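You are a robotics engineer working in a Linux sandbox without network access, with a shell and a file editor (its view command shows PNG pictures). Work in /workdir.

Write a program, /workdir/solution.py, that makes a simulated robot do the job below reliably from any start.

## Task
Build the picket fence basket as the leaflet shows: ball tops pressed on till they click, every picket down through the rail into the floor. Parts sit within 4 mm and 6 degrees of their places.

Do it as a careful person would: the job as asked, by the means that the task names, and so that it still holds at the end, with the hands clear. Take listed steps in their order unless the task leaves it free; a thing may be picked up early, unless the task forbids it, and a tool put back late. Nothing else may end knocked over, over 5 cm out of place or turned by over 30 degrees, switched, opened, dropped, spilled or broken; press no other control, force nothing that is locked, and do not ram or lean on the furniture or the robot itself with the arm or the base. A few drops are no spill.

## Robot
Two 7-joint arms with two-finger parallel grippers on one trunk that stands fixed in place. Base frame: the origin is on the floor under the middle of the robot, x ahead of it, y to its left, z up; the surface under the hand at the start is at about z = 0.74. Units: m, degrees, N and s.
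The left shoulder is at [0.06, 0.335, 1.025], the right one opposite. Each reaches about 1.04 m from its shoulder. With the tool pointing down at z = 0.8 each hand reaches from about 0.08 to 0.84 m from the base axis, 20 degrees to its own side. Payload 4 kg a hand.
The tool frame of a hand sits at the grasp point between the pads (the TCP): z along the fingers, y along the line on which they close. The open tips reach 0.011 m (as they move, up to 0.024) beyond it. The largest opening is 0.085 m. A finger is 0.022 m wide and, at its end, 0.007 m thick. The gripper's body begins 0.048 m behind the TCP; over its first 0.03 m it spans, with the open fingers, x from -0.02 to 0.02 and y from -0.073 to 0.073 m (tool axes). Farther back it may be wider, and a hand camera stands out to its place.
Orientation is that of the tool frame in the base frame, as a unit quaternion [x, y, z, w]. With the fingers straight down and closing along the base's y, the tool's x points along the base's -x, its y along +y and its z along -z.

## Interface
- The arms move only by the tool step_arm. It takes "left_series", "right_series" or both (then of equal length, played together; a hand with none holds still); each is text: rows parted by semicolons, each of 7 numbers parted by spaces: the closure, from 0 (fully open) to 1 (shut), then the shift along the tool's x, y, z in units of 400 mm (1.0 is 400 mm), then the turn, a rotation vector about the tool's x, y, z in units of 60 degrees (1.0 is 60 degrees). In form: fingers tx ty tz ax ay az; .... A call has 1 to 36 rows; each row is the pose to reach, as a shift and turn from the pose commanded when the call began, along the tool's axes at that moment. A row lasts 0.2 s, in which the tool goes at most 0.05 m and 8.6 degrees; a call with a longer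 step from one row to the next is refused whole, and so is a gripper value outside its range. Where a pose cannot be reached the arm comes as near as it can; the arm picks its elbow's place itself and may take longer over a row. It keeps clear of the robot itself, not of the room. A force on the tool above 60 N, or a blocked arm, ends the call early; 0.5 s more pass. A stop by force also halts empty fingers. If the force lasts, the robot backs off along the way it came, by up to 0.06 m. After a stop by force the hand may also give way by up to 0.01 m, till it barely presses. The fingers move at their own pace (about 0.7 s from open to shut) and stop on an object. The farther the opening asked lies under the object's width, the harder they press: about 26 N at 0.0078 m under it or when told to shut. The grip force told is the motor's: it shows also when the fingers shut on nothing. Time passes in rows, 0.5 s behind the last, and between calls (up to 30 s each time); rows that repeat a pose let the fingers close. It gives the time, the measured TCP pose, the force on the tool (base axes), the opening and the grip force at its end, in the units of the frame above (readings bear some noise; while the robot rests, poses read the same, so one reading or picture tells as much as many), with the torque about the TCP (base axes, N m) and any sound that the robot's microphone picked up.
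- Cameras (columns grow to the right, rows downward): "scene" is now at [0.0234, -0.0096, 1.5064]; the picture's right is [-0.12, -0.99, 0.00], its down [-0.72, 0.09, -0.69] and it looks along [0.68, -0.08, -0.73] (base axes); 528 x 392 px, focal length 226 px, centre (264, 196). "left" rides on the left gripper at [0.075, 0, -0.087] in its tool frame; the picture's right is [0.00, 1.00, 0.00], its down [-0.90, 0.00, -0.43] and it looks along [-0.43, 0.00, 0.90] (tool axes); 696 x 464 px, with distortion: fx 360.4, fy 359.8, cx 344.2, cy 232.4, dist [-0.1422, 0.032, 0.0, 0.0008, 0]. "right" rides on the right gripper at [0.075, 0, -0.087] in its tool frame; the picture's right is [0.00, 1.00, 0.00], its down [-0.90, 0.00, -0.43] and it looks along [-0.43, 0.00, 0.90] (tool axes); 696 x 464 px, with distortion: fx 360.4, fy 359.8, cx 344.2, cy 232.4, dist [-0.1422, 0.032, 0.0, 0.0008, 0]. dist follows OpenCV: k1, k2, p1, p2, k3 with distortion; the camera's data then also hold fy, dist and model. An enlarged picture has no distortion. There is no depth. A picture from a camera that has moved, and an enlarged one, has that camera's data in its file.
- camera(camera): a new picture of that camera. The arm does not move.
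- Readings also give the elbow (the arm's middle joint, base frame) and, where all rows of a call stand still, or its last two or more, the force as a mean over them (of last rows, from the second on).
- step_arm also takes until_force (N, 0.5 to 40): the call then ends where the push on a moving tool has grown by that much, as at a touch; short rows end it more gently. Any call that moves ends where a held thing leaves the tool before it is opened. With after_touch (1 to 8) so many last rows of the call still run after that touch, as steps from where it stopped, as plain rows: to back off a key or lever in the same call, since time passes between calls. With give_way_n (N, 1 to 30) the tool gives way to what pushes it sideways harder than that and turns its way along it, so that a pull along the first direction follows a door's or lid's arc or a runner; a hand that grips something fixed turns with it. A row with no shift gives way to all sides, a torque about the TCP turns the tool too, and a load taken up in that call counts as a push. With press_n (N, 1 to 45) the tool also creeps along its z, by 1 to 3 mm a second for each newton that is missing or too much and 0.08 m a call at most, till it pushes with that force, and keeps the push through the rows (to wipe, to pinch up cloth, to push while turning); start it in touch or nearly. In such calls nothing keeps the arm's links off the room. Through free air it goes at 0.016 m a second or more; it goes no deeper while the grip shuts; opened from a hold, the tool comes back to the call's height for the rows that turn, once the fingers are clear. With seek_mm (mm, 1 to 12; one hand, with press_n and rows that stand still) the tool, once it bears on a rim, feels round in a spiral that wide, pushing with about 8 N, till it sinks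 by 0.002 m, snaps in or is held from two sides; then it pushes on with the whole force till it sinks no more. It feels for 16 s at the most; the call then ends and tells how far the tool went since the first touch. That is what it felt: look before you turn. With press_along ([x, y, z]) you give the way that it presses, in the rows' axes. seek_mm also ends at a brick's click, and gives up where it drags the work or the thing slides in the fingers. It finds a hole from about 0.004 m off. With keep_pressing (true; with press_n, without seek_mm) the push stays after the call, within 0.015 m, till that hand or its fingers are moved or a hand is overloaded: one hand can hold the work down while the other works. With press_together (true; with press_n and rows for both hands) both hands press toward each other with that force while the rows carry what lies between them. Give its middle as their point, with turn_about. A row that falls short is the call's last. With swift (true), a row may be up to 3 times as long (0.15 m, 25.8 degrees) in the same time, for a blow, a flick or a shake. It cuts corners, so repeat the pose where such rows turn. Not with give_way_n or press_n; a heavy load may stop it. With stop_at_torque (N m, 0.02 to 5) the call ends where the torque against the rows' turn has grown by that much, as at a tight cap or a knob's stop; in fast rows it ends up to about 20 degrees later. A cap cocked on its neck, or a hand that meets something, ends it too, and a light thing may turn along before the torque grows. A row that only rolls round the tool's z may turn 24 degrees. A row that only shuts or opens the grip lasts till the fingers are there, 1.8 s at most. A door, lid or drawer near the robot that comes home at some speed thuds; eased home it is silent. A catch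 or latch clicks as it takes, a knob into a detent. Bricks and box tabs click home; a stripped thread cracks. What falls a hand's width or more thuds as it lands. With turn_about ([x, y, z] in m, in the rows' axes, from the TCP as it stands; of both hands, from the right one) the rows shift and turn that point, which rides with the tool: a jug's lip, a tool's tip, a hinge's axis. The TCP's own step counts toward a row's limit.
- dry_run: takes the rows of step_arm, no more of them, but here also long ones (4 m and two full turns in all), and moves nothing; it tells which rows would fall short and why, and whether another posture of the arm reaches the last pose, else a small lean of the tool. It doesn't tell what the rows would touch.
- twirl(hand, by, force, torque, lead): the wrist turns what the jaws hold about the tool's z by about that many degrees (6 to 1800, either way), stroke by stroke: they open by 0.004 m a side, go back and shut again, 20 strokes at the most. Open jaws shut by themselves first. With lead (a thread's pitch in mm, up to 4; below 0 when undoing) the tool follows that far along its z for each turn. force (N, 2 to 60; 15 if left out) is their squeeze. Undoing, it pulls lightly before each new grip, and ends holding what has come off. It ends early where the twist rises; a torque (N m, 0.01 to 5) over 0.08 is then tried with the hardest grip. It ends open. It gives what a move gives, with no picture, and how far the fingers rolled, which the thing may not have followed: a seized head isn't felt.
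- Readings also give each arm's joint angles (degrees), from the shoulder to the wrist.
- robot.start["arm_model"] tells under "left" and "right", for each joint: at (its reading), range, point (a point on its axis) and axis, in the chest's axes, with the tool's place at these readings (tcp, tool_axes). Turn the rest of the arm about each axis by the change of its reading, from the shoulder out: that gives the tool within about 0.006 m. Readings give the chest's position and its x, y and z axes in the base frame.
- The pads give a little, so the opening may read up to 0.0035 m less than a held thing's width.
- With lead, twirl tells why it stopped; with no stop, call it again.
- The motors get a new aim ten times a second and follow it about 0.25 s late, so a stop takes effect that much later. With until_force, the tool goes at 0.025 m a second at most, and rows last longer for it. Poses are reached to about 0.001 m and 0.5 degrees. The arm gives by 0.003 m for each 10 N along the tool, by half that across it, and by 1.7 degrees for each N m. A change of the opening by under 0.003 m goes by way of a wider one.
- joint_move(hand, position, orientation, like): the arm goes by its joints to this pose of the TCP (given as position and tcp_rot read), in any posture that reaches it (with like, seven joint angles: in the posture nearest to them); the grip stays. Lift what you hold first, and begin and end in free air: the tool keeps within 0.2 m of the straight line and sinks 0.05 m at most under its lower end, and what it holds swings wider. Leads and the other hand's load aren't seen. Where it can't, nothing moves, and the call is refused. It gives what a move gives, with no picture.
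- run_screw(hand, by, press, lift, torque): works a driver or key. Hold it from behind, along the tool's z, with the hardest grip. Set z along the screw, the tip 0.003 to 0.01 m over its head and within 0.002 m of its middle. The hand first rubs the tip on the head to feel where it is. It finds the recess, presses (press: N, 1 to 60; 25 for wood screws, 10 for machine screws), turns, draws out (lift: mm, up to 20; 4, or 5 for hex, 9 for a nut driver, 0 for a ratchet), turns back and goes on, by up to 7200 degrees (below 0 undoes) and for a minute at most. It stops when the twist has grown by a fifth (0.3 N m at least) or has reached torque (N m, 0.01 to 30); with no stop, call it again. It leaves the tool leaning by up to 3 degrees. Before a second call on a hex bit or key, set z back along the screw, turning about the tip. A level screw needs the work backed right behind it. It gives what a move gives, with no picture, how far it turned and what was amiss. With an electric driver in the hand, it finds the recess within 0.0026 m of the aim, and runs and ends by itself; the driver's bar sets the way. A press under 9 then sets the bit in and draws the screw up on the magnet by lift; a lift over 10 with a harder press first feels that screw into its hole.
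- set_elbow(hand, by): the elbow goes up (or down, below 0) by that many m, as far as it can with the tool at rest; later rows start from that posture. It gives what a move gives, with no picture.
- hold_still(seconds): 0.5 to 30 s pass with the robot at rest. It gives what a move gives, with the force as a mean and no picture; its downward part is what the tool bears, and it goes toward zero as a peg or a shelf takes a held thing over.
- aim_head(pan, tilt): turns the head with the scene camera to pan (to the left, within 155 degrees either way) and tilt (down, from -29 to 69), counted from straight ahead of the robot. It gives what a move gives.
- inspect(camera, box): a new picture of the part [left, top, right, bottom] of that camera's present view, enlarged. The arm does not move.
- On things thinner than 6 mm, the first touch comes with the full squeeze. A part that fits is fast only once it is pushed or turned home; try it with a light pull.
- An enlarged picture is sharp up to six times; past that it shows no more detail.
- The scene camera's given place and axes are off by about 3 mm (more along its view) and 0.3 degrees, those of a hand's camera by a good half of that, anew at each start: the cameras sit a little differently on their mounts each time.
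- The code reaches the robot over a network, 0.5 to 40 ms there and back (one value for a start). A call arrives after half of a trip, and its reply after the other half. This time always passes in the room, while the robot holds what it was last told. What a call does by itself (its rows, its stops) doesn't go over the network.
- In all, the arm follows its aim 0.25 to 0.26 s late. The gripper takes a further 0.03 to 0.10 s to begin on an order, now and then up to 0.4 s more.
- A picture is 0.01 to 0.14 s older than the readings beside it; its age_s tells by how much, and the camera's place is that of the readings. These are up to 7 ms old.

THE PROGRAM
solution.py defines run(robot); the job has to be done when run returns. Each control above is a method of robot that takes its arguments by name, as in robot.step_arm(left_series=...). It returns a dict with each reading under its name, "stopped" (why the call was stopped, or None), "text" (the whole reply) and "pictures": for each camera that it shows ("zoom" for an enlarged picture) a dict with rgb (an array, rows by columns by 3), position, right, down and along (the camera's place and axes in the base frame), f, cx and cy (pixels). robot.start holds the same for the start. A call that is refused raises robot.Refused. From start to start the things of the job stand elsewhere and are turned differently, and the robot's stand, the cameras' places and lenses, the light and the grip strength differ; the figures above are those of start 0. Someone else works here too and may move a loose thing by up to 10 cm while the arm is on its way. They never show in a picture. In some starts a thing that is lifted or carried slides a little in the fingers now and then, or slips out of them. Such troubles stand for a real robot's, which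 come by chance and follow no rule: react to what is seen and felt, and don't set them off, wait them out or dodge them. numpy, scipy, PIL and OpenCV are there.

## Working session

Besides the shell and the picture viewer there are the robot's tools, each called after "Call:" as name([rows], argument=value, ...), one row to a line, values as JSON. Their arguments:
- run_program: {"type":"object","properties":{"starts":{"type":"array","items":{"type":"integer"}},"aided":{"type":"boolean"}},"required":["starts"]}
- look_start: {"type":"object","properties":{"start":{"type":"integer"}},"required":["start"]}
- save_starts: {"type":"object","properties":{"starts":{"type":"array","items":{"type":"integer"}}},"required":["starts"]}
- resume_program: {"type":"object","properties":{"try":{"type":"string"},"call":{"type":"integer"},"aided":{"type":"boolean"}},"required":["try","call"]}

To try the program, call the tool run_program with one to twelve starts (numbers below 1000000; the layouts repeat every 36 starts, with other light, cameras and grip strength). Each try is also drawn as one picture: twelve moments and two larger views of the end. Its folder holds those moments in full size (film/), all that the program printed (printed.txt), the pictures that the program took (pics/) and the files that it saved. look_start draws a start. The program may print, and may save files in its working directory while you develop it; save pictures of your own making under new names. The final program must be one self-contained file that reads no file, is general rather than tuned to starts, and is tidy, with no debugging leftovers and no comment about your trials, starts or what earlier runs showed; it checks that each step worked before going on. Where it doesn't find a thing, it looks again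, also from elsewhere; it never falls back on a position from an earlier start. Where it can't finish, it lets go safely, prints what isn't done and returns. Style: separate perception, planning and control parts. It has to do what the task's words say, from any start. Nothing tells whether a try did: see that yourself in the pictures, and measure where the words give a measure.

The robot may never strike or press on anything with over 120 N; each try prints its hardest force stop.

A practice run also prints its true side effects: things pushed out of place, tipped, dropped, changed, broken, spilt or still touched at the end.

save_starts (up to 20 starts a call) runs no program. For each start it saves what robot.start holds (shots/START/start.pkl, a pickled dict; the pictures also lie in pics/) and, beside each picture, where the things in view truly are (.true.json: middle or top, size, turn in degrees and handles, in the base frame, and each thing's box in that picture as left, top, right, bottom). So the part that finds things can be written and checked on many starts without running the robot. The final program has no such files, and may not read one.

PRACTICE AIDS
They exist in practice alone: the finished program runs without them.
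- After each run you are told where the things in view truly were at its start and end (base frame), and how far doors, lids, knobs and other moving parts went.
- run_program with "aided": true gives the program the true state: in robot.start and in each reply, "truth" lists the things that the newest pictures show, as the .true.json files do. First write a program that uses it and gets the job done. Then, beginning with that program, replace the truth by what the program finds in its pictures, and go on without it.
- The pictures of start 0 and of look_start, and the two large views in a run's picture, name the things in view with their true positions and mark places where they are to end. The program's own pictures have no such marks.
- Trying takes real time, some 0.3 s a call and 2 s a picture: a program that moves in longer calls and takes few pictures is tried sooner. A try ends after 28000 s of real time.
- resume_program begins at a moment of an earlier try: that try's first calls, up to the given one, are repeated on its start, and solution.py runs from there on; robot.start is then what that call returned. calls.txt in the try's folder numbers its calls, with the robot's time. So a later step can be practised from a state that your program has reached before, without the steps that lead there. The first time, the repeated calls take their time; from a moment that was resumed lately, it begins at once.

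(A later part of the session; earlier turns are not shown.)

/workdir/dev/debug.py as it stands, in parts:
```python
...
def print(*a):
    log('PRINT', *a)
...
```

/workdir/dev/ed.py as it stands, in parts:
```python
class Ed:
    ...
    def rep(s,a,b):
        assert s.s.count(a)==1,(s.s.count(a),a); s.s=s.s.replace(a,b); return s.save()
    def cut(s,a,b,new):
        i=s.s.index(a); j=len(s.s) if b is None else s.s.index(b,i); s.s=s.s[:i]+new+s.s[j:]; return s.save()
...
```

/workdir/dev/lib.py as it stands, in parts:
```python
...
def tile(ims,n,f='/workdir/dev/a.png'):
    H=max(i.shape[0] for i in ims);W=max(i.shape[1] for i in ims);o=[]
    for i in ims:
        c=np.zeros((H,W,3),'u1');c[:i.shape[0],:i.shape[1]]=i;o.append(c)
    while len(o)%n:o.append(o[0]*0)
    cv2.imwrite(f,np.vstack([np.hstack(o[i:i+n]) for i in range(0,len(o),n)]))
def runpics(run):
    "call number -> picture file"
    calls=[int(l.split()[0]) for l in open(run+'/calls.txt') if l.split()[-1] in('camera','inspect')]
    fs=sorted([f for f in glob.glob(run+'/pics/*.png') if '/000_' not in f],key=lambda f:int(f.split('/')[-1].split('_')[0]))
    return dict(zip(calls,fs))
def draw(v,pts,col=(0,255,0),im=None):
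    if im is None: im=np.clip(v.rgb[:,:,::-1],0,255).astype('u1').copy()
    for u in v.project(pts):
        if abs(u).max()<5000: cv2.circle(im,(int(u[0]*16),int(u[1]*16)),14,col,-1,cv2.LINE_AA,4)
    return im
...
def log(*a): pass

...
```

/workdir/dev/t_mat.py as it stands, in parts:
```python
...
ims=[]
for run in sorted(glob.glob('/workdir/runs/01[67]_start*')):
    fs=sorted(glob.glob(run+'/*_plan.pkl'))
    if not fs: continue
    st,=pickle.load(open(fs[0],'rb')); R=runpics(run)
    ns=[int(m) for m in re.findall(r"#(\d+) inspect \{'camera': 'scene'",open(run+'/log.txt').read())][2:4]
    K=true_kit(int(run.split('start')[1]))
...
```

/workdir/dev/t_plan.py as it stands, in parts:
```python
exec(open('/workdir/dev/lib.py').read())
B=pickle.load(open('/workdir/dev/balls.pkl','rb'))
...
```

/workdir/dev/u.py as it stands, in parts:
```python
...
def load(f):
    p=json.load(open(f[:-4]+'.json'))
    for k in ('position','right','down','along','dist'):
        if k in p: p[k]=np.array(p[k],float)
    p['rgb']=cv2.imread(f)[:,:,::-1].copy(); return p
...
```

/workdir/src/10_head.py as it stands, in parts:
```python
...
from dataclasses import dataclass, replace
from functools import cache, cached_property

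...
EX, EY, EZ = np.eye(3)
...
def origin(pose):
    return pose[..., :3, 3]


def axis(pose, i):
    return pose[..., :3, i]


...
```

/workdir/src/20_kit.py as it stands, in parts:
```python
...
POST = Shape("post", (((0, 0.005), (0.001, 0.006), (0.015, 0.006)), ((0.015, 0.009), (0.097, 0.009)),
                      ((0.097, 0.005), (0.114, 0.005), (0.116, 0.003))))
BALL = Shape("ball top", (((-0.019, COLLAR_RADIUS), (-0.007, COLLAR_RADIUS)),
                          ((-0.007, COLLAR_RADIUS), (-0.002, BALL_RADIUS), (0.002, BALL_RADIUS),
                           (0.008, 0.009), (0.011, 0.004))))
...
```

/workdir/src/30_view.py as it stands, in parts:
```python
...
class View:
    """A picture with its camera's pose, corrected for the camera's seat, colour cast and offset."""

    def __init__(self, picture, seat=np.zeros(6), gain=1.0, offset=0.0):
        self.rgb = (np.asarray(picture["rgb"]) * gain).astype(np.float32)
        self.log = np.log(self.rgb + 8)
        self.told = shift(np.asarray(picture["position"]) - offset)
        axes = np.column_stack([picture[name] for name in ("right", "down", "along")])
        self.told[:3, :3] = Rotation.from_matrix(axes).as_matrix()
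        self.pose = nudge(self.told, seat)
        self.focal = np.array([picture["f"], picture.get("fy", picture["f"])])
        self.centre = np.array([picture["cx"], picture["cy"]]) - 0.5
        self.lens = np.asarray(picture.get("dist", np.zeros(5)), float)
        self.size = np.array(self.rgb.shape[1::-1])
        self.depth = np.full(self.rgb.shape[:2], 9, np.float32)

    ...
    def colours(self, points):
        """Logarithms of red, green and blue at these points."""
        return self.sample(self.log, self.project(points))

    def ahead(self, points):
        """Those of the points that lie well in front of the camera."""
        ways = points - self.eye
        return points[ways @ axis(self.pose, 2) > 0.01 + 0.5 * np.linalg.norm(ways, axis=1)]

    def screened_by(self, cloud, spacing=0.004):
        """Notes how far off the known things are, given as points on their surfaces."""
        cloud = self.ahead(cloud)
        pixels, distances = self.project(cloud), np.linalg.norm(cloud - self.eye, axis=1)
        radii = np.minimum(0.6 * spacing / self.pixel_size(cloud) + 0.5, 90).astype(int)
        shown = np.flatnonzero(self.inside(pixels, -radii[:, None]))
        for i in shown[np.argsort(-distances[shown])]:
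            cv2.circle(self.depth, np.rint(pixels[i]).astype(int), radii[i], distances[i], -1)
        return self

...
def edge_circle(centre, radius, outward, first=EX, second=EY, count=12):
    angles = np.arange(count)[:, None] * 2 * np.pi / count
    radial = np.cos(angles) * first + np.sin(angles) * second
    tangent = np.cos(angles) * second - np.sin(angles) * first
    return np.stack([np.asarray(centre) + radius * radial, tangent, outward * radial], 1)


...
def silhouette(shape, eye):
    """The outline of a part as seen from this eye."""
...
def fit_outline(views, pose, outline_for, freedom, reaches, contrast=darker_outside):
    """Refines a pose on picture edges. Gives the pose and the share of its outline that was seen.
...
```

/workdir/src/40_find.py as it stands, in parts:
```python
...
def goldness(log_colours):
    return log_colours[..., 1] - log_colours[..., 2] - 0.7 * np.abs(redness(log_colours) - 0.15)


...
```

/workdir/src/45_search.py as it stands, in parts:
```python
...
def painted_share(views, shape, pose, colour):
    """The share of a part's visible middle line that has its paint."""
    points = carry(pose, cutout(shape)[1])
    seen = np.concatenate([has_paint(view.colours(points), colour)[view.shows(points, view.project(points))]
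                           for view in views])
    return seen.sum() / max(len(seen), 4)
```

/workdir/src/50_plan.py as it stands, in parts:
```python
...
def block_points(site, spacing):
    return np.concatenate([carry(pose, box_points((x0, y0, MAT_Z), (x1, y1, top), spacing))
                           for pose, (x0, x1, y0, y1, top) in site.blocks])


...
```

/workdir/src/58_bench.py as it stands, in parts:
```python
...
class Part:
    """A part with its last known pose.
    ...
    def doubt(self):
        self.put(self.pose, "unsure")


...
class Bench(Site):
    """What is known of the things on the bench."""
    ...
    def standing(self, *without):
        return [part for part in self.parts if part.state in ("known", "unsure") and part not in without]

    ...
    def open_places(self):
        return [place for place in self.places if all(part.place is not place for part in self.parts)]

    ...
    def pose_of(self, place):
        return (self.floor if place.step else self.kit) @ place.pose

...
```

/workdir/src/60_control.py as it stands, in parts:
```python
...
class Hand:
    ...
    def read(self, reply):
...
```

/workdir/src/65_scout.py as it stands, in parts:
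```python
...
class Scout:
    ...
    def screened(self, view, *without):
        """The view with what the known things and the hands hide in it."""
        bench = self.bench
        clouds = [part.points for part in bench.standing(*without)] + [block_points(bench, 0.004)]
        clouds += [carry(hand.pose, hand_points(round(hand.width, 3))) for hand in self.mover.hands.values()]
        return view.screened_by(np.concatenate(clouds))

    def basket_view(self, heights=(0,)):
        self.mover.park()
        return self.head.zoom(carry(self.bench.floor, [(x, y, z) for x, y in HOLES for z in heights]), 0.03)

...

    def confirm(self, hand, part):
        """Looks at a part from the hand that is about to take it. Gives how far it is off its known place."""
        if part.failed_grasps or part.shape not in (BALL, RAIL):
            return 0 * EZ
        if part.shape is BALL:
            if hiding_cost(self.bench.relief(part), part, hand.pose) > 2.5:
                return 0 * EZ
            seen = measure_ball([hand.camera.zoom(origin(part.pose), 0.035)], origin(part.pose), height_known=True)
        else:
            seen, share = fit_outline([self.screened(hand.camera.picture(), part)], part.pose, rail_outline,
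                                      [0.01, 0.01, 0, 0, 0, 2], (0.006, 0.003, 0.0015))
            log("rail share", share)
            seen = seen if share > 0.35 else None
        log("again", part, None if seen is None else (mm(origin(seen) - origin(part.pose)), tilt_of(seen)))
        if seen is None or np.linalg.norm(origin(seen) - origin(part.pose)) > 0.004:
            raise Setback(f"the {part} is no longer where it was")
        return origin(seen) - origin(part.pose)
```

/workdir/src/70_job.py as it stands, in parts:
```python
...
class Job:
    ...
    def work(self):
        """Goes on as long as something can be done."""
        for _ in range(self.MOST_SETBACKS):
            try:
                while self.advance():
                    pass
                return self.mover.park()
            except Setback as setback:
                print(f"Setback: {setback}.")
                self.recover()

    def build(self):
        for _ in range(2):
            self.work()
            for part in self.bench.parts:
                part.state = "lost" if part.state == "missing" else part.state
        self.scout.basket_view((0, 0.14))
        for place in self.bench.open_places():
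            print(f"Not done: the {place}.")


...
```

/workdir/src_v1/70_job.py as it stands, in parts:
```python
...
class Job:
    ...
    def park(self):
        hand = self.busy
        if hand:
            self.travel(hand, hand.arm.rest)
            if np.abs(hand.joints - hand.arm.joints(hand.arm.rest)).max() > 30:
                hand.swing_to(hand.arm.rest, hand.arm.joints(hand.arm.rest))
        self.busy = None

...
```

```bash
cd /workdir/dev; cat > t_fin.py <<'EOF'
exec(open('/workdir/dev/lib.py').read())
import re
ims=[]
for run in sorted(glob.glob('/workdir/runs/01[67]_start*')):
    fs=sorted(glob.glob(run+'/*_plan.pkl'))
    if not fs or '33' in run: continue
    st,=pickle.load(open(fs[-1],'rb')); R=runpics(run); L=open(run+'/log.txt').read()
    n=[int(m) for m in re.findall(r"#(\d+) inspect \{'camera': 'scene'",L)][-1]
    b=Bench(); b.kit=b.floor=st['kit']; b.parts=[Part(p.shape,b.pose_of(p),p.colour,place=p) for p in b.places]
    out=[]
    for part in b.parts[4:]:
        v=View(load(R[n]),*st['cams']['scene']).screened_by(np.concatenate([p.points for p in b.standing(part)]+[block_points(b,.004)]))
        if part.shape is BALL:
            P=origin(part.pose)+edge_circle(0*EZ,0.007,1,axis(v.pose,0),axis(v.pose,1))[:,0]
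            out.append('g%.2f'%np.mean(goldness(v.colours(P))>.5)); continue
        pose,share=fit_outline([v],part.pose,lambda eye: silhouette(part.shape,eye),[.0005,.0005,.004,.5,.5,0],(0.004,0.002,0.0015),any_change)
        out.append('%.0f/%.2f/%.1f'%(1000*(origin(pose)-origin(part.pose))[2],share,painted_share([v],part.shape,pose,part.paint)))
    print(run[14:],L.count('Not done'),*out)
    if len(ims)<3: ims.append(draw(v,np.zeros((0,3))))
tile(ims,3)
EOF
python t_fin.py
```

```text
016_start16 0 2/0.85/1.0 g0.00 g0.00 g0.00 g0.00 9/0.56/0.6 -1/0.27/0.8 -3/0.25/0.3 0/0.00/0.0 0/0.00/0.0 -3/0.28/0.0 0/0.36/0.0 5/0.31/0.0 -5/0.41/0.0 -4/0.32/0.0
016_start17 16 -1/0.25/0.1 g0.00 g0.00 g0.08 g0.00 5/0.48/0.0 -0/0.11/0.0 4/0.10/0.3 -2/0.54/0.0 -0/0.57/0.0 1/0.14/0.0 -1/0.17/0.0 5/0.12/0.0 -2/0.13/0.0 6/0.23/0.0
016_start18 0 -1/1.00/1.0 g1.00 g1.00 g1.00 g1.00 -1/0.74/0.7 1/0.53/1.0 -1/0.86/0.8 1/0.55/1.0 -1/0.63/1.0 -2/0.89/1.0 -2/0.93/1.0 -3/0.89/1.0 -3/0.86/1.0 -5/0.78/0.9
016_start21 16 1/0.15/0.1 g0.00 g0.00 g0.00 g0.00 1/0.35/0.0 -0/0.09/0.0 -2/0.11/0.1 -2/0.72/0.0 1/0.50/0.0 2/0.27/0.0 -1/0.20/0.0 5/0.10/0.0 -1/0.19/0.0 5/0.18/0.0
016_start22 0 1/0.89/1.0 g0.00 g1.00 g0.00 g0.00 1/0.45/0.5 2/0.33/0.7 -4/0.34/0.3 0/0.00/0.0 0/0.00/0.0 2/0.45/0.0 1/0.39/0.0 -7/0.34/0.0 8/0.40/0.0 -1/0.29/0.0
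016_start23 0 -1/1.00/1.0 g1.00 g1.00 g1.00 g1.00 2/0.58/0.6 -3/0.61/0.8 -2/0.86/0.4 1/0.65/1.0 2/0.59/1.0 -3/0.89/0.9 -7/0.88/1.0 -3/0.93/1.0 -2/0.84/1.0 -6/0.77/0.8
016_start24 0 -1/0.99/1.0 g1.00 g1.00 g1.00 g1.00 -2/0.70/1.0 -1/0.58/1.0 -3/0.83/0.8 4/0.52/1.0 -4/0.56/1.0 -3/0.91/0.9 -2/0.95/0.9 -4/0.84/1.0 -3/0.87/1.0 -5/0.77/0.9
017_start16 16 -1/0.17/0.1 g0.00 g0.00 g0.00 g0.00 4/0.49/0.0 -0/0.09/0.0 -4/0.22/0.1 -1/0.68/0.0 -0/0.49/0.0 1/0.12/0.0 -0/0.17/0.0 6/0.11/0.0 -1/0.20/0.0 4/0.20/0.0
017_start25 1 -1/0.99/1.0 g1.00 g1.00 g1.00 g0.25 -1/0.83/0.7 -4/0.84/1.0 -8/0.87/0.6 -1/0.83/1.0 -4/0.64/0.8 -3/0.88/0.9 -2/0.92/1.0 -3/0.91/1.0 -4/0.93/1.0 -5/0.72/1.0
017_start26 0 -1/0.99/1.0 g1.00 g1.00 g1.00 g1.00 -1/0.60/1.0 -1/0.64/1.0 -6/0.87/0.9 -1/0.78/0.9 -1/0.62/1.0 -2/0.90/0.8 -5/0.89/1.0 -3/0.91/1.0 -3/0.97/1.0 -4/0.74/1.0
017_start28 2 -1/1.00/1.0 g1.00 g1.00 g0.00 g0.00 -0/0.76/0.7 -2/0.70/1.0 -6/0.85/0.6 -2/0.72/1.0 5/0.69/1.0 -3/0.92/0.9 -7/0.86/1.0 -3/0.88/1.0 -3/0.89/1.0 -4/0.74/0.9
017_start32 2 -1/0.98/1.0 g1.00 g1.00 g1.00 g0.00 -0/0.69/0.9 -2/0.76/0.8 -2/0.86/1.0 -1/0.88/1.0 0/0.56/1.0 -2/0.94/0.9 -2/0.89/0.8 -2/0.94/1.0 -2/0.92/1.0 4/0.30/0.0
017_start34 2 -1/0.97/1.0 g1.00 g1.00 g1.00 g0.00 1/0.70/0.9 8/0.39/1.0 -4/0.90/0.7 -0/0.60/1.0 0/0.60/0.4 -3/0.90/1.0 -3/0.87/0.9 -3/0.90/1.0 -4/0.90/1.0 -6/0.74/0.9
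017_start35 1 -1/1.00/1.0 g1.00 g1.00 g1.00 g0.00 -2/0.73/0.6 -4/0.59/1.0 -3/0.88/0.8 -6/0.69/1.0 -1/0.50/1.0 -3/0.93/0.9 -3/0.88/0.8 -4/0.86/1.0 -4/0.86/1.0 -5/0.74/0.9
```

View /workdir/dev/a.png

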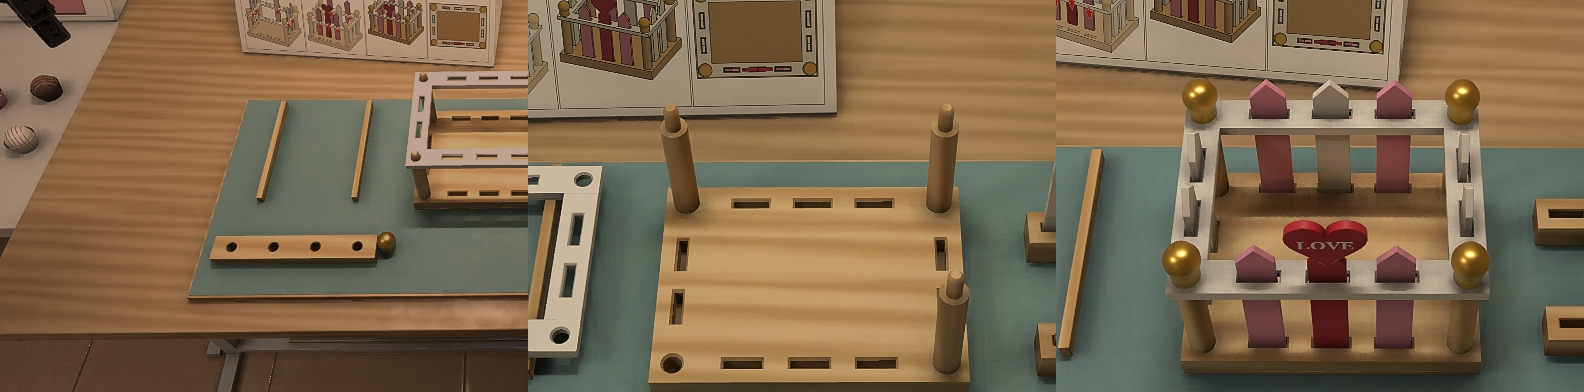

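```bash
cd /workdir/dev; cat > /tmp/e4.py <<'EOF'
from ed import Ed
e=Ed('30_view.py')
e.rep('''        cloud = self.ahead(cloud)
''','''        cloud, self.depth[:] = self.ahead(cloud), self.FAR
''').rep("self.rgb.shape[:2], 9, np.float32)","self.rgb.shape[:2], self.FAR, np.float32)").rep('''colour cast and offset."""
''','''colour cast and offset."""

    FAR = 9.0
''')
e=Ed('45_search.py')
e.rep('''    return seen.sum() / max(len(seen), 4)
''','''    return seen.sum() / max(len(seen), 4)


def shows_part(view, shape, pose, colour):
    """Whether a view bears out that a part is at about this pose."""
    if shape is BALL:
        ring = edge_circle(origin(pose), 0.007, 1, axis(view.pose, 0), axis(view.pose, 1))[:, 0]
        return np.median(goldness(view.colours(ring))) > 0.5
    pose, share = fit_outline([view], pose, partial(silhouette, shape), [0.0005, 0.0005, 0.004, 0.5, 0.5, 0],
                              (0.004, 0.002, 0.0015), any_change)
    return share + painted_share([view], shape, pose, colour) > 0.75
''')
Ed('10_head.py').rep("import cache, cached_property","import cache, cached_property, partial")
Ed('65_scout.py').rep('''    def confirm(self''','''    def review(self):
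        """Looks the basket over, and doubts each fitted part that doesn't show in its place."""
        view = self.basket_view((0, 0.14))
        for part in [part for part in self.bench.parts if part.fitted and part.shape is not POST]:
            if not shows_part(self.screened(view, part), part.shape, part.pose, part.paint):
                log("REVIEW doubts", part)
                part.doubt()

    def confirm(self''')
e=Ed('70_job.py')
e.rep('"""Goes on as long as something can be done."""','"""Goes on as long as something can be done, then looks the basket over."""').rep("return self.mover.park()","return self.scout.review()")
e.cut("    def build(self):","        for place in self.bench.open_places():\n            print",'''    def build(self):
        for _ in range(2):
            if self.bench.open_places():
                for part in self.bench.parts:
                    part.state = "lost" if part.state == "missing" else part.state
                self.work()
        with suppress(Setback):
            self.mover.park()
''')
EOF
PYTHONPATH=. python /tmp/e4.py; python lint.py | head -2; time python t_plan.py 0 7 10 22 23 25; cd ..; dev/build.sh dev/debug.py dev/collect.py; (cd dev; nohup python t_f1.py '01[5-7]_*/*' > /tmp/f1.txt 2>&1 &)
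```

```text
undefined {'log', 'mm', 'describe'}
unused ['run']
== 0 post 0 (54, -36, 9, 130)
    post 6.6 right HANDOVER -> [ 64. -88.] step 2 tilt 0; 2.6+0.0 lean 15 0 g [ 0.   4.7 29.3] way 0
== 7 pink picket 9 (25, -130, -17.5, 0)
    pink picket 26.4 PUSH right [-190.    0.    0.] with white picket lean 0
    pink picket 8.3 left HANDOVER -> [64. 43.] step 6 tilt 0; 2.2+1.3 lean 0 8 g [-7.  0. 14.] way 0
== 10 pink picket 9 (-25, 73, 69, 90, 9)
    pink picket 3.3 left -> [-64. -43.] step 6 tilt 0; 0.6+1.2 lean 9 0 g [  0.    0.  110.5] way 0
== 22 ball top 6 (0, 0, 12, 40, 81.6)
    ball top 27.3 left -> [  0. 250.] step 0 tilt 82; 9.0+5.0 lean 0 0 g [ 8.9  0.  -5.3] way 0
    ball top 12.9 left -> [-64. -88.] step 4 tilt 0; 5.9+5.2 lean 44 38 g [-3.  0. -4.] way 0
== 23 ball top 6 (-40, 50, 12, 40, 81.6)
    NO WAY
== 25 ball top 6 (-95, 40, -8, 140, 81.6)
    ball top 46.1 left -> [-155.  -50.] step 0 tilt 82; 24.3+9.0 lean 25 25 g [ 4.6  1.9 -2.7] way [-10.6 -10.6   3. ]
    ball top 12.1 right -> [64. 88.] step 4 tilt 0; 5.6+5.0 lean 44 38 g [-3.  0. -4.] way 0
2706 solution.py
real	0m37.172s
user	0m42.013s
sys	0m0.643s
```

Call:
run_program(starts=[36,37,38,39,40,41,42,43,44,45,46,47], aided=true)

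```text
start 36: the program ran to its end; ended at 759 s after 301 calls; force stops 0; side effects: none; picture: runs/018_start36/film.png
truly, at the start (base frame, m): fence rail middle [0.62, 0.23, 0.77], turned -90.0 degrees; fence post middle [0.46, 0.311, 0.813], turned -90.0 degrees; fence post middle [0.46, 0.257, 0.813], turned -90.0 degrees; fence post middle [0.46, 0.203, 0.813], turned -90.0 degrees; fence post middle [0.46, 0.149, 0.813], turned -90.0 degrees; fence picket middle [0.552, -0.245, 0.822], turned -90.0 degrees; heart picket middle [0.641, -0.245, 0.836], turned -90.0 degrees; fence picket middle [0.462, -0.19, 0.822], turned -90.0 degrees; fence picket middle [0.552, -0.19, 0.822], turned -90.0 degrees; fence picket middle [0.642, -0.19, 0.822], turned -90.0 degrees; fence picket middle [0.642, -0.355, 0.822], turned -90.0 degrees; fence picket middle [0.462, -0.3, 0.822], turned -90.0 degrees; fence picket middle [0.552, -0.3, 0.822], turned -90.0 degrees; fence picket middle [0.642, -0.3, 0.822], turned -90.0 degrees; fence picket middle [0.462, -0.245, 0.822], turned -90.0 degrees; ball top middle [0.59, -0.226, 0.767], turned 97.0 degrees
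truly, at the end (base frame, m): fence rail middle [0.6, -0.02, 0.858], turned -90.0 degrees; fence post middle [0.664, -0.108, 0.815], turned -79.0 degrees; fence post middle [0.664, 0.068, 0.815], turned -90.0 degrees; fence post middle [0.536, -0.108, 0.815], turned -105.0 degrees; fence post middle [0.536, 0.068, 0.815], turned -90.0 degrees; fence picket middle [0.536, 0.023, 0.826], turned -90.0 degrees; heart picket middle [0.536, -0.02, 0.84], turned -90.0 degrees; fence picket middle [0.664, -0.063, 0.826], turned -90.0 degrees; fence picket middle [0.664, 0.023, 0.826], turned -90.0 degrees; fence picket middle [0.579, -0.108, 0.826], turned 0.0 degrees; fence picket middle [0.537, -0.062, 0.826], turned -90.0 degrees; fence picket middle [0.664, -0.02, 0.826], turned -90.0 degrees; fence picket middle [0.579, 0.068, 0.826], turned 0.0 degrees; fence picket middle [0.621, -0.108, 0.826], turned 0.0 degrees; fence picket middle [0.621, 0.068, 0.826], turned 180.0 degrees; ball top middle [0.536, -0.108, 0.877], turned 145.0 degrees

start 37: the program ran to its end; ended at 745 s after 309 calls; force stops 0; side effects: none; picture: runs/018_start37/film.png
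truly, at the start (base frame, m): fence rail middle [0.57, 0.33, 0.77], turned -90.0 degrees; fence post middle [0.41, 0.411, 0.813], turned -90.0 degrees; fence post middle [0.41, 0.357, 0.813], turned -90.0 degrees; fence post middle [0.41, 0.303, 0.813], turned -90.0 degrees; fence post middle [0.41, 0.249, 0.813], turned -90.0 degrees; fence picket middle [0.502, -0.145, 0.822], turned -90.0 degrees; heart picket middle [0.591, -0.145, 0.836], turned -90.0 degrees; fence picket middle [0.412, -0.09, 0.822], turned -90.0 degrees; fence picket middle [0.502, -0.09, 0.822], turned -90.0 degrees; fence picket middle [0.592, -0.09, 0.822], turned -90.0 degrees; fence picket middle [0.592, -0.255, 0.822], turned -90.0 degrees; fence picket middle [0.412, -0.2, 0.822], turned -90.0 degrees; fence picket middle [0.502, -0.2, 0.822], turned -90.0 degrees; fence picket middle [0.592, -0.2, 0.822], turned -90.0 degrees; fence picket middle [0.412, -0.145, 0.822], turned -90.0 degrees; ball top middle [0.374, 0.137, 0.767], turned 121.0 degrees
truly, at the end (base frame, m): fence rail middle [0.55, 0.08, 0.858], turned -90.0 degrees; fence post middle [0.614, -0.008, 0.815], turned -120.0 degrees; fence post middle [0.486, 0.168, 0.815], turned -117.0 degrees; fence post middle [0.614, 0.168, 0.815], turned -90.0 degrees; fence post middle [0.486, -0.008, 0.815], turned -106.0 degrees; fence picket middle [0.486, 0.124, 0.826], turned -90.0 degrees; heart picket middle [0.485, 0.081, 0.84], turned -90.0 degrees; fence picket middle [0.614, 0.038, 0.826], turned -90.0 degrees; fence picket middle [0.614, 0.123, 0.826], turned -90.0 degrees; fence picket middle [0.571, -0.008, 0.826], turned 180.0 degrees; fence picket middle [0.486, 0.038, 0.826], turned -90.0 degrees; fence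 picket middle [0.613, 0.08, 0.826], turned -90.0 degrees; fence picket middle [0.529, 0.169, 0.826], turned 0.0 degrees; fence picket middle [0.529, -0.007, 0.826], turned 0.0 degrees; fence picket middle [0.57, 0.168, 0.826], turned 180.0 degrees; ball top middle [0.614, 0.168, 0.877], turned 150.0 degrees

start 38: the program ran to its end; ended at 762 s after 294 calls; force stops 0; side effects: none; picture: runs/018_start38/film.png
truly, at the start (base frame, m): fence rail middle [0.52, 0.28, 0.77], turned -90.0 degrees; fence post middle [0.36, 0.361, 0.813], turned -90.0 degrees; fence post middle [0.36, 0.307, 0.813], turned -90.0 degrees; fence post middle [0.36, 0.253, 0.813], turned -90.0 degrees; fence post middle [0.36, 0.199, 0.813], turned -90.0 degrees; fence picket middle [0.452, -0.195, 0.822], turned -90.0 degrees; heart picket middle [0.541, -0.195, 0.836], turned -90.0 degrees; fence picket middle [0.362, -0.14, 0.822], turned -90.0 degrees; fence picket middle [0.452, -0.14, 0.822], turned -90.0 degrees; fence picket middle [0.542, -0.14, 0.822], turned -90.0 degrees; fence picket middle [0.542, -0.305, 0.822], turned -90.0 degrees; fence picket middle [0.362, -0.25, 0.822], turned -90.0 degrees; fence picket middle [0.452, -0.25, 0.822], turned -90.0 degrees; fence picket middle [0.542, -0.25, 0.822], turned -90.0 degrees; fence picket middle [0.362, -0.195, 0.822], turned -90.0 degrees; ball top middle [0.362, 0.451, 0.755], turned 13.0 degrees
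truly, at the end (base frame, m): fence rail middle [0.5, 0.03, 0.858], turned -90.0 degrees; fence post middle [0.564, 0.118, 0.815], turned -105.0 degrees; fence post middle [0.437, -0.058, 0.815], turned -120.0 degrees; fence post middle [0.436, 0.118, 0.815], turned -105.0 degrees; fence post middle [0.564, -0.058, 0.815], turned -90.0 degrees; fence picket middle [0.437, 0.073, 0.826], turned -90.0 degrees; heart picket middle [0.437, 0.03, 0.84], turned -90.0 degrees; fence picket middle [0.565, 0.073, 0.826], turned -90.0 degrees; fence picket middle [0.564, -0.012, 0.826], turned -90.0 degrees; fence picket middle [0.48, -0.058, 0.826], turned -180.0 degrees; fence picket middle [0.436, -0.013, 0.826], turned -90.0 degrees; fence picket middle [0.565, 0.03, 0.826], turned -90.0 degrees; fence picket middle [0.48, 0.118, 0.826], turned 0.0 degrees; fence picket middle [0.521, -0.058, 0.826], turned 0.0 degrees; fence picket middle [0.522, 0.118, 0.826], turned -180.0 degrees; ball top middle [0.564, -0.058, 0.877], turned -18.0 degrees

start 39: the program ran to its end; ended at 741 s after 301 calls; force stops 0; side effects: none; picture: runs/018_start39/film.png
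truly, at the start (base frame, m): fence rail middle [0.57, 0.28, 0.77], turned -90.0 degrees; fence post middle [0.41, 0.361, 0.813], turned -90.0 degrees; fence post middle [0.41, 0.307, 0.813], turned -90.0 degrees; fence post middle [0.41, 0.253, 0.813], turned -90.0 degrees; fence post middle [0.41, 0.199, 0.813], turned -90.0 degrees; fence picket middle [0.502, -0.195, 0.822], turned -90.0 degrees; heart picket middle [0.591, -0.195, 0.836], turned -90.0 degrees; fence picket middle [0.412, -0.14, 0.822], turned -90.0 degrees; fence picket middle [0.502, -0.14, 0.822], turned -90.0 degrees; fence picket middle [0.592, -0.14, 0.822], turned -90.0 degrees; fence picket middle [0.592, -0.305, 0.822], turned -90.0 degrees; fence picket middle [0.412, -0.25, 0.822], turned -90.0 degrees; fence picket middle [0.502, -0.25, 0.822], turned -90.0 degrees; fence picket middle [0.592, -0.25, 0.822], turned -90.0 degrees; fence picket middle [0.412, -0.195, 0.822], turned -90.0 degrees; ball top middle [0.332, 0.401, 0.755], turned -2.0 degrees
truly, at the end (base frame, m): fence rail middle [0.55, 0.03, 0.858], turned -90.0 degrees; fence post middle [0.614, 0.119, 0.815], turned -105.0 degrees; fence post middle [0.486, -0.058, 0.815], turned -121.0 degrees; fence post middle [0.486, 0.118, 0.815], turned -105.0 degrees; fence post middle [0.614, -0.058, 0.815], turned -90.0 degrees; fence picket middle [0.486, 0.073, 0.826], turned -90.0 degrees; heart picket middle [0.486, 0.031, 0.84], turned -90.0 degrees; fence picket middle [0.614, -0.013, 0.826], turned -90.0 degrees; fence picket middle [0.614, 0.073, 0.826], turned -90.0 degrees; fence picket middle [0.529, -0.057, 0.826], turned -180.0 degrees; fence picket middle [0.486, -0.013, 0.826], turned -90.0 degrees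; fence picket middle [0.529, 0.119, 0.826], turned -180.0 degrees; fence picket middle [0.614, 0.03, 0.826], turned -90.0 degrees; fence picket middle [0.571, -0.057, 0.826], turned 0.0 degrees; fence picket middle [0.571, 0.119, 0.826], turned -180.0 degrees; ball top middle [0.614, 0.119, 0.877], turned -1.0 degrees

start 40: the program ran to its end; ended at 769 s after 307 calls; force stops 0; side effects: none; picture: runs/018_start40/film.png
truly, at the start (base frame, m): fence rail middle [0.47, 0.23, 0.77], turned -90.0 degrees; fence post middle [0.31, 0.311, 0.813], turned -90.0 degrees; fence post middle [0.31, 0.257, 0.813], turned -90.0 degrees; fence post middle [0.31, 0.203, 0.813], turned -90.0 degrees; fence post middle [0.31, 0.149, 0.813], turned -90.0 degrees; fence picket middle [0.402, -0.245, 0.822], turned -90.0 degrees; heart picket middle [0.491, -0.245, 0.836], turned -90.0 degrees; fence picket middle [0.312, -0.19, 0.822], turned -90.0 degrees; fence picket middle [0.402, -0.19, 0.822], turned -90.0 degrees; fence picket middle [0.492, -0.19, 0.822], turned -90.0 degrees; fence picket middle [0.492, -0.355, 0.822], turned -90.0 degrees; fence picket middle [0.312, -0.3, 0.822], turned -90.0 degrees; fence picket middle [0.402, -0.3, 0.822], turned -90.0 degrees; fence picket middle [0.492, -0.3, 0.822], turned -90.0 degrees; fence picket middle [0.312, -0.245, 0.822], turned -90.0 degrees; ball top middle [0.317, 0.017, 0.767], turned 38.0 degrees
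truly, at the end (base frame, m): fence rail middle [0.45, -0.02, 0.858], turned -90.0 degrees; fence post middle [0.386, 0.068, 0.815], turned -120.0 degrees; fence post middle [0.386, -0.108, 0.815], turned -105.0 degrees; fence post middle [0.514, 0.068, 0.815], turned -75.0 degrees; fence post middle [0.514, -0.108, 0.815], turned -75.0 degrees; fence picket middle [0.386, 0.024, 0.826], turned -90.0 degrees; heart picket middle [0.386, -0.02, 0.84], turned -90.0 degrees; fence picket middle [0.514, 0.023, 0.826], turned -90.0 degrees; fence picket middle [0.514, -0.062, 0.826], turned -90.0 degrees; fence picket middle [0.43, -0.108, 0.826], turned 180.0 degrees; fence picket middle [0.386, -0.063, 0.826], turned -90.0 degrees; fence picket middle [0.429, 0.068, 0.826], turned 0.0 degrees; fence picket middle [0.471, 0.068, 0.826], turned 0.0 degrees; fence picket middle [0.471, -0.108, 0.826], turned 0.0 degrees; fence picket middle [0.514, -0.02, 0.826], turned -90.0 degrees; ball top middle [0.514, -0.108, 0.877], turned 67.0 degrees

start 41: the program ran to its end; ended at 1039 s after 400 calls; force stops 0; side effects: none; picture: runs/018_start41/film.png
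truly, at the start (base frame, m): fence rail middle [0.62, 0.28, 0.77], turned -90.0 degrees; fence post middle [0.46, 0.361, 0.813], turned -90.0 degrees; fence post middle [0.46, 0.307, 0.813], turned -90.0 degrees; fence post middle [0.46, 0.253, 0.813], turned -90.0 degrees; fence post middle [0.46, 0.199, 0.813], turned -90.0 degrees; fence picket middle [0.552, -0.195, 0.822], turned -90.0 degrees; heart picket middle [0.641, -0.195, 0.836], turned -90.0 degrees; fence picket middle [0.462, -0.14, 0.822], turned -90.0 degrees; fence picket middle [0.552, -0.14, 0.822], turned -90.0 degrees; fence picket middle [0.642, -0.14, 0.822], turned -90.0 degrees; fence picket middle [0.642, -0.305, 0.822], turned -90.0 degrees; fence picket middle [0.462, -0.25, 0.822], turned -90.0 degrees; fence picket middle [0.552, -0.25, 0.822], turned -90.0 degrees; fence picket middle [0.642, -0.25, 0.822], turned -90.0 degrees; fence picket middle [0.462, -0.195, 0.822], turned -90.0 degrees; ball top middle [0.455, -0.085, 0.767], turned 157.0 degrees
truly, at the end (base frame, m): fence rail middle [0.6, 0.03, 0.858], turned -90.0 degrees; fence post middle [0.536, -0.058, 0.815], turned -120.0 degrees; fence post middle [0.536, 0.118, 0.815], turned -105.0 degrees; fence post middle [0.664, 0.118, 0.815], turned -90.0 degrees; fence post middle [0.664, -0.058, 0.815], turned -60.0 degrees; fence picket middle [0.537, 0.072, 0.826], turned -90.0 degrees; heart picket middle [0.536, 0.03, 0.84], turned -90.0 degrees; fence picket middle [0.665, -0.013, 0.826], turned -90.0 degrees; fence picket middle [0.665, 0.072, 0.826], turned -90.0 degrees; fence picket middle [0.58, -0.058, 0.826], turned 180.0 degrees; fence picket middle [0.536, -0.013, 0.826], turned -90.0 degrees;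 fence picket middle [0.664, 0.03, 0.826], turned -90.0 degrees; fence picket middle [0.58, 0.118, 0.826], turned 180.0 degrees; fence picket middle [0.621, -0.058, 0.826], turned 180.0 degrees; fence picket middle [0.621, 0.118, 0.826], turned 180.0 degrees; ball top middle [0.536, 0.118, 0.877], turned 173.0 degrees

start 42: the program ran to its end; ended at 5571 s after 2741 calls; force stops 0; side effects: none; picture: runs/018_start42/film.png
truly, at the start (base frame, m): fence rail middle [0.57, 0.23, 0.77], turned -90.0 degrees; fence post middle [0.41, 0.311, 0.813], turned -90.0 degrees; fence post middle [0.41, 0.257, 0.813], turned -90.0 degrees; fence post middle [0.41, 0.203, 0.813], turned -90.0 degrees; fence post middle [0.41, 0.149, 0.813], turned -90.0 degrees; fence picket middle [0.502, -0.245, 0.822], turned -90.0 degrees; heart picket middle [0.591, -0.245, 0.836], turned -90.0 degrees; fence picket middle [0.412, -0.19, 0.822], turned -90.0 degrees; fence picket middle [0.502, -0.19, 0.822], turned -90.0 degrees; fence picket middle [0.592, -0.19, 0.822], turned -90.0 degrees; fence picket middle [0.592, -0.355, 0.822], turned -90.0 degrees; fence picket middle [0.412, -0.3, 0.822], turned -90.0 degrees; fence picket middle [0.502, -0.3, 0.822], turned -90.0 degrees; fence picket middle [0.592, -0.3, 0.822], turned -90.0 degrees; fence picket middle [0.412, -0.245, 0.822], turned -90.0 degrees; ball top middle [0.391, -0.085, 0.767], turned 166.0 degrees
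truly, at the end (base frame, m): fence rail middle [0.457, 0.105, 0.77], turned -124.0 degrees; fence post middle [0.399, -0.123, 0.761], turned 142.0 degrees; fence post middle [0.652, -0.213, 0.839], turned -131.0 degrees; fence post middle [0.498, 0.248, 0.761], turned 136.0 degrees; fence post middle [0.512, -0.321, 0.839], turned -154.0 degrees; fence picket middle [0.456, 0.116, 0.754], turned -10.0 degrees; heart picket middle [0.49, -0.142, 0.755], turned 145.0 degrees; fence picket middle [0.478, -0.029, 0.759], turned -68.0 degrees; fence picket middle [0.395, -0.217, 0.783], turned 161.0 degrees; fence picket middle [0.502, -0.098, 0.759], turned -15.0 degrees; fence picket middle [0.388, -0.039, 0.754], turned -178.0 degrees; fence picket middle [0.478, 0.124, 0.765], turned -33.0 degrees; fence picket middle [0.412, -0.072, 0.759], turned -38.0 degrees; fence picket middle [0.422, -0.17, 0.778], turned 134.0 degrees; fence picket middle [0.383, -0.063, 0.759], turned -35.0 degrees; ball top middle [0.396, 0.074, 0.763], turned 73.0 degrees

start 43: the program ran to its end; ended at 748 s after 307 calls; force stops 0; side effects: none; picture: runs/018_start43/film.png
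truly, at the start (base frame, m): fence rail middle [0.52, 0.28, 0.77], turned -90.0 degrees; fence post middle [0.36, 0.361, 0.813], turned -90.0 degrees; fence post middle [0.36, 0.307, 0.813], turned -90.0 degrees; fence post middle [0.36, 0.253, 0.813], turned -90.0 degrees; fence post middle [0.36, 0.199, 0.813], turned -90.0 degrees; fence picket middle [0.452, -0.195, 0.822], turned -90.0 degrees; heart picket middle [0.541, -0.195, 0.836], turned -90.0 degrees; fence picket middle [0.362, -0.14, 0.822], turned -90.0 degrees; fence picket middle [0.452, -0.14, 0.822], turned -90.0 degrees; fence picket middle [0.542, -0.14, 0.822], turned -90.0 degrees; fence picket middle [0.542, -0.305, 0.822], turned -90.0 degrees; fence picket middle [0.362, -0.25, 0.822], turned -90.0 degrees; fence picket middle [0.452, -0.25, 0.822], turned -90.0 degrees; fence picket middle [0.542, -0.25, 0.822], turned -90.0 degrees; fence picket middle [0.362, -0.195, 0.822], turned -90.0 degrees; ball top middle [0.378, 0.474, 0.751], turned -75.0 degrees
truly, at the end (base frame, m): fence rail middle [0.5, 0.03, 0.858], turned -90.0 degrees; fence post middle [0.564, 0.118, 0.815], turned -104.0 degrees; fence post middle [0.436, -0.058, 0.815], turned -120.0 degrees; fence post middle [0.436, 0.118, 0.815], turned -105.0 degrees; fence post middle [0.565, -0.058, 0.815], turned -90.0 degrees; fence picket middle [0.436, 0.073, 0.826], turned -90.0 degrees; heart picket middle [0.436, 0.03, 0.84], turned -90.0 degrees; fence picket middle [0.564, 0.074, 0.826], turned -90.0 degrees; fence picket middle [0.564, -0.013, 0.826], turned -90.0 degrees; fence picket middle [0.479, -0.058, 0.826], turned -180.0 degrees; fence picket middle [0.436, -0.013, 0.826], turned -90.0 degrees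; fence picket middle [0.565, 0.031, 0.826], turned -90.0 degrees; fence picket middle [0.48, 0.119, 0.826], turned 0.0 degrees; fence picket middle [0.522, -0.058, 0.826], turned 0.0 degrees; fence picket middle [0.521, 0.119, 0.826], turned -180.0 degrees; ball top middle [0.564, 0.118, 0.877], turned 150.0 degrees

start 44: the program ran to its end; ended at 683 s after 284 calls; force stops 0; side effects: none; picture: runs/018_start44/film.png
truly, at the start (base frame, m): fence rail middle [0.47, 0.28, 0.77], turned -90.0 degrees; fence post middle [0.31, 0.361, 0.813], turned -90.0 degrees; fence post middle [0.31, 0.307, 0.813], turned -90.0 degrees; fence post middle [0.31, 0.253, 0.813], turned -90.0 degrees; fence post middle [0.31, 0.199, 0.813], turned -90.0 degrees; fence picket middle [0.402, -0.195, 0.822], turned -90.0 degrees; heart picket middle [0.491, -0.195, 0.836], turned -90.0 degrees; fence picket middle [0.312, -0.14, 0.822], turned -90.0 degrees; fence picket middle [0.402, -0.14, 0.822], turned -90.0 degrees; fence picket middle [0.492, -0.14, 0.822], turned -90.0 degrees; fence picket middle [0.492, -0.305, 0.822], turned -90.0 degrees; fence picket middle [0.312, -0.25, 0.822], turned -90.0 degrees; fence picket middle [0.402, -0.25, 0.822], turned -90.0 degrees; fence picket middle [0.492, -0.25, 0.822], turned -90.0 degrees; fence picket middle [0.312, -0.195, 0.822], turned -90.0 degrees; ball top middle [0.236, -0.221, 0.755], turned 137.0 degrees
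truly, at the end (base frame, m): fence rail middle [0.449, 0.03, 0.858], turned -90.0 degrees; fence post middle [0.386, 0.118, 0.815], turned -120.0 degrees; fence post middle [0.386, -0.058, 0.815], turned -120.0 degrees; fence post middle [0.514, 0.118, 0.815], turned -75.0 degrees; fence post middle [0.514, -0.058, 0.815], turned -75.0 degrees; fence picket middle [0.514, -0.013, 0.826], turned -90.0 degrees; heart picket middle [0.386, 0.03, 0.84], turned -90.0 degrees; fence picket middle [0.386, 0.074, 0.826], turned -90.0 degrees; fence picket middle [0.514, 0.073, 0.826], turned -90.0 degrees; fence picket middle [0.429, -0.058, 0.826], turned 180.0 degrees; fence picket middle [0.386, -0.013, 0.826], turned -90.0 degrees; fence picket middle [0.429, 0.118, 0.826], turned 180.0 degrees; fence picket middle [0.513, 0.03, 0.826], turned -90.0 degrees; fence picket middle [0.471, -0.058, 0.826], turned 0.0 degrees; fence picket middle [0.471, 0.118, 0.826], turned 180.0 degrees; ball top middle [0.514, -0.058, 0.877], turned -164.0 degrees

start 45: the program ran to its end; ended at 659 s after 279 calls; force stops 0; side effects: none; picture: runs/018_start45/film.png
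truly, at the start (base frame, m): fence rail middle [0.62, 0.33, 0.77], turned -90.0 degrees; fence post middle [0.46, 0.411, 0.813], turned -90.0 degrees; fence post middle [0.46, 0.357, 0.813], turned -90.0 degrees; fence post middle [0.46, 0.303, 0.813], turned -90.0 degrees; fence post middle [0.46, 0.249, 0.813], turned -90.0 degrees; fence picket middle [0.552, -0.145, 0.822], turned -90.0 degrees; heart picket middle [0.641, -0.145, 0.836], turned -90.0 degrees; fence picket middle [0.462, -0.09, 0.822], turned -90.0 degrees; fence picket middle [0.552, -0.09, 0.822], turned -90.0 degrees; fence picket middle [0.642, -0.09, 0.822], turned -90.0 degrees; fence picket middle [0.642, -0.255, 0.822], turned -90.0 degrees; fence picket middle [0.462, -0.2, 0.822], turned -90.0 degrees; fence picket middle [0.552, -0.2, 0.822], turned -90.0 degrees; fence picket middle [0.642, -0.2, 0.822], turned -90.0 degrees; fence picket middle [0.462, -0.145, 0.822], turned -90.0 degrees; ball top middle [0.424, 0.481, 0.755], turned -96.0 degrees
truly, at the end (base frame, m): fence rail middle [0.6, 0.08, 0.858], turned -90.0 degrees; fence post middle [0.536, 0.168, 0.815], turned -121.0 degrees; fence post middle [0.536, -0.008, 0.815], turned -120.0 degrees; fence post middle [0.664, 0.168, 0.815], turned -90.0 degrees; fence post middle [0.664, -0.008, 0.815], turned -103.0 degrees; fence picket middle [0.665, 0.123, 0.826], turned -90.0 degrees; heart picket middle [0.536, 0.08, 0.84], turned -90.0 degrees; fence picket middle [0.536, 0.122, 0.826], turned -90.0 degrees; fence picket middle [0.665, 0.037, 0.826], turned -90.0 degrees; fence picket middle [0.579, -0.008, 0.826], turned -180.0 degrees; fence picket middle [0.537, 0.037, 0.826], turned -90.0 degrees; fence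 picket middle [0.664, 0.079, 0.826], turned -90.0 degrees; fence picket middle [0.621, 0.167, 0.826], turned 0.0 degrees; fence picket middle [0.621, -0.009, 0.826], turned -180.0 degrees; fence picket middle [0.58, 0.168, 0.826], turned -180.0 degrees; ball top middle [0.536, -0.008, 0.877], turned -143.0 degrees

start 46: the program ran to its end; ended at 668 s after 275 calls; force stops 0; side effects: none; picture: runs/018_start46/film.png
truly, at the start (base frame, m): fence rail middle [0.57, 0.33, 0.77], turned -90.0 degrees; fence post middle [0.41, 0.411, 0.813], turned -90.0 degrees; fence post middle [0.41, 0.357, 0.813], turned -90.0 degrees; fence post middle [0.41, 0.303, 0.813], turned -90.0 degrees; fence post middle [0.41, 0.249, 0.813], turned -90.0 degrees; fence picket middle [0.502, -0.145, 0.822], turned -90.0 degrees; heart picket middle [0.591, -0.145, 0.836], turned -90.0 degrees; fence picket middle [0.412, -0.09, 0.822], turned -90.0 degrees; fence picket middle [0.502, -0.09, 0.822], turned -90.0 degrees; fence picket middle [0.592, -0.09, 0.822], turned -90.0 degrees; fence picket middle [0.592, -0.255, 0.822], turned -90.0 degrees; fence picket middle [0.412, -0.2, 0.822], turned -90.0 degrees; fence picket middle [0.502, -0.2, 0.822], turned -90.0 degrees; fence picket middle [0.592, -0.2, 0.822], turned -90.0 degrees; fence picket middle [0.412, -0.145, 0.822], turned -90.0 degrees; ball top middle [0.33, 0.081, 0.755], turned 148.0 degrees
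truly, at the end (base frame, m): fence rail middle [0.55, 0.081, 0.858], turned -90.0 degrees; fence post middle [0.614, -0.008, 0.815], turned -120.0 degrees; fence post middle [0.486, 0.169, 0.815], turned -105.0 degrees; fence post middle [0.614, 0.168, 0.815], turned -90.0 degrees; fence post middle [0.486, -0.008, 0.815], turned -105.0 degrees; fence picket middle [0.487, 0.124, 0.826], turned -90.0 degrees; heart picket middle [0.486, 0.081, 0.84], turned -90.0 degrees; fence picket middle [0.615, 0.124, 0.826], turned -90.0 degrees; fence picket middle [0.615, 0.038, 0.826], turned -90.0 degrees; fence picket middle [0.571, -0.007, 0.826], turned -180.0 degrees; fence picket middle [0.486, 0.038, 0.826], turned -90.0 degrees; fence picket middle [0.615, 0.081, 0.826], turned -90.0 degrees; fence picket middle [0.529, 0.169, 0.826], turned 0.0 degrees; fence picket middle [0.53, -0.007, 0.826], turned 0.0 degrees; fence picket middle [0.571, 0.169, 0.826], turned -180.0 degrees; ball top middle [0.614, 0.168, 0.877], turned -167.0 degrees

start 47: the program ran to its end; ended at 787 s after 318 calls; force stops 0; side effects: none; picture: runs/018_start47/film.png
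truly, at the start (base frame, m): fence rail middle [0.52, 0.23, 0.77], turned -90.0 degrees; fence post middle [0.36, 0.311, 0.813], turned -90.0 degrees; fence post middle [0.36, 0.257, 0.813], turned -90.0 degrees; fence post middle [0.36, 0.203, 0.813], turned -90.0 degrees; fence post middle [0.36, 0.149, 0.813], turned -90.0 degrees; fence picket middle [0.452, -0.245, 0.822], turned -90.0 degrees; heart picket middle [0.541, -0.245, 0.836], turned -90.0 degrees; fence picket middle [0.362, -0.19, 0.822], turned -90.0 degrees; fence picket middle [0.452, -0.19, 0.822], turned -90.0 degrees; fence picket middle [0.542, -0.19, 0.822], turned -90.0 degrees; fence picket middle [0.542, -0.355, 0.822], turned -90.0 degrees; fence picket middle [0.362, -0.3, 0.822], turned -90.0 degrees; fence picket middle [0.452, -0.3, 0.822], turned -90.0 degrees; fence picket middle [0.542, -0.3, 0.822], turned -90.0 degrees; fence picket middle [0.362, -0.245, 0.822], turned -90.0 degrees; ball top middle [0.582, -0.181, 0.767], turned 101.0 degrees
truly, at the end (base frame, m): fence rail middle [0.5, -0.02, 0.858], turned -90.0 degrees; fence post middle [0.436, -0.108, 0.815], turned -120.0 degrees; fence post middle [0.564, 0.068, 0.815], turned -90.0 degrees; fence post middle [0.564, -0.108, 0.815], turned -90.0 degrees; fence post middle [0.436, 0.068, 0.815], turned -90.0 degrees; fence picket middle [0.436, 0.024, 0.826], turned -90.0 degrees; heart picket middle [0.436, -0.02, 0.84], turned -90.0 degrees; fence picket middle [0.564, 0.024, 0.826], turned -90.0 degrees; fence picket middle [0.564, -0.062, 0.826], turned -90.0 degrees; fence picket middle [0.479, -0.107, 0.826], turned 180.0 degrees; fence picket middle [0.436, -0.063, 0.826], turned -90.0 degrees; fence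 picket middle [0.479, 0.068, 0.826], turned 0.0 degrees; fence picket middle [0.521, 0.068, 0.826], turned 0.0 degrees; fence picket middle [0.521, -0.108, 0.826], turned 0.0 degrees; fence picket middle [0.564, -0.02, 0.826], turned -90.0 degrees; ball top middle [0.436, -0.108, 0.877], turned 117.0 degrees
```

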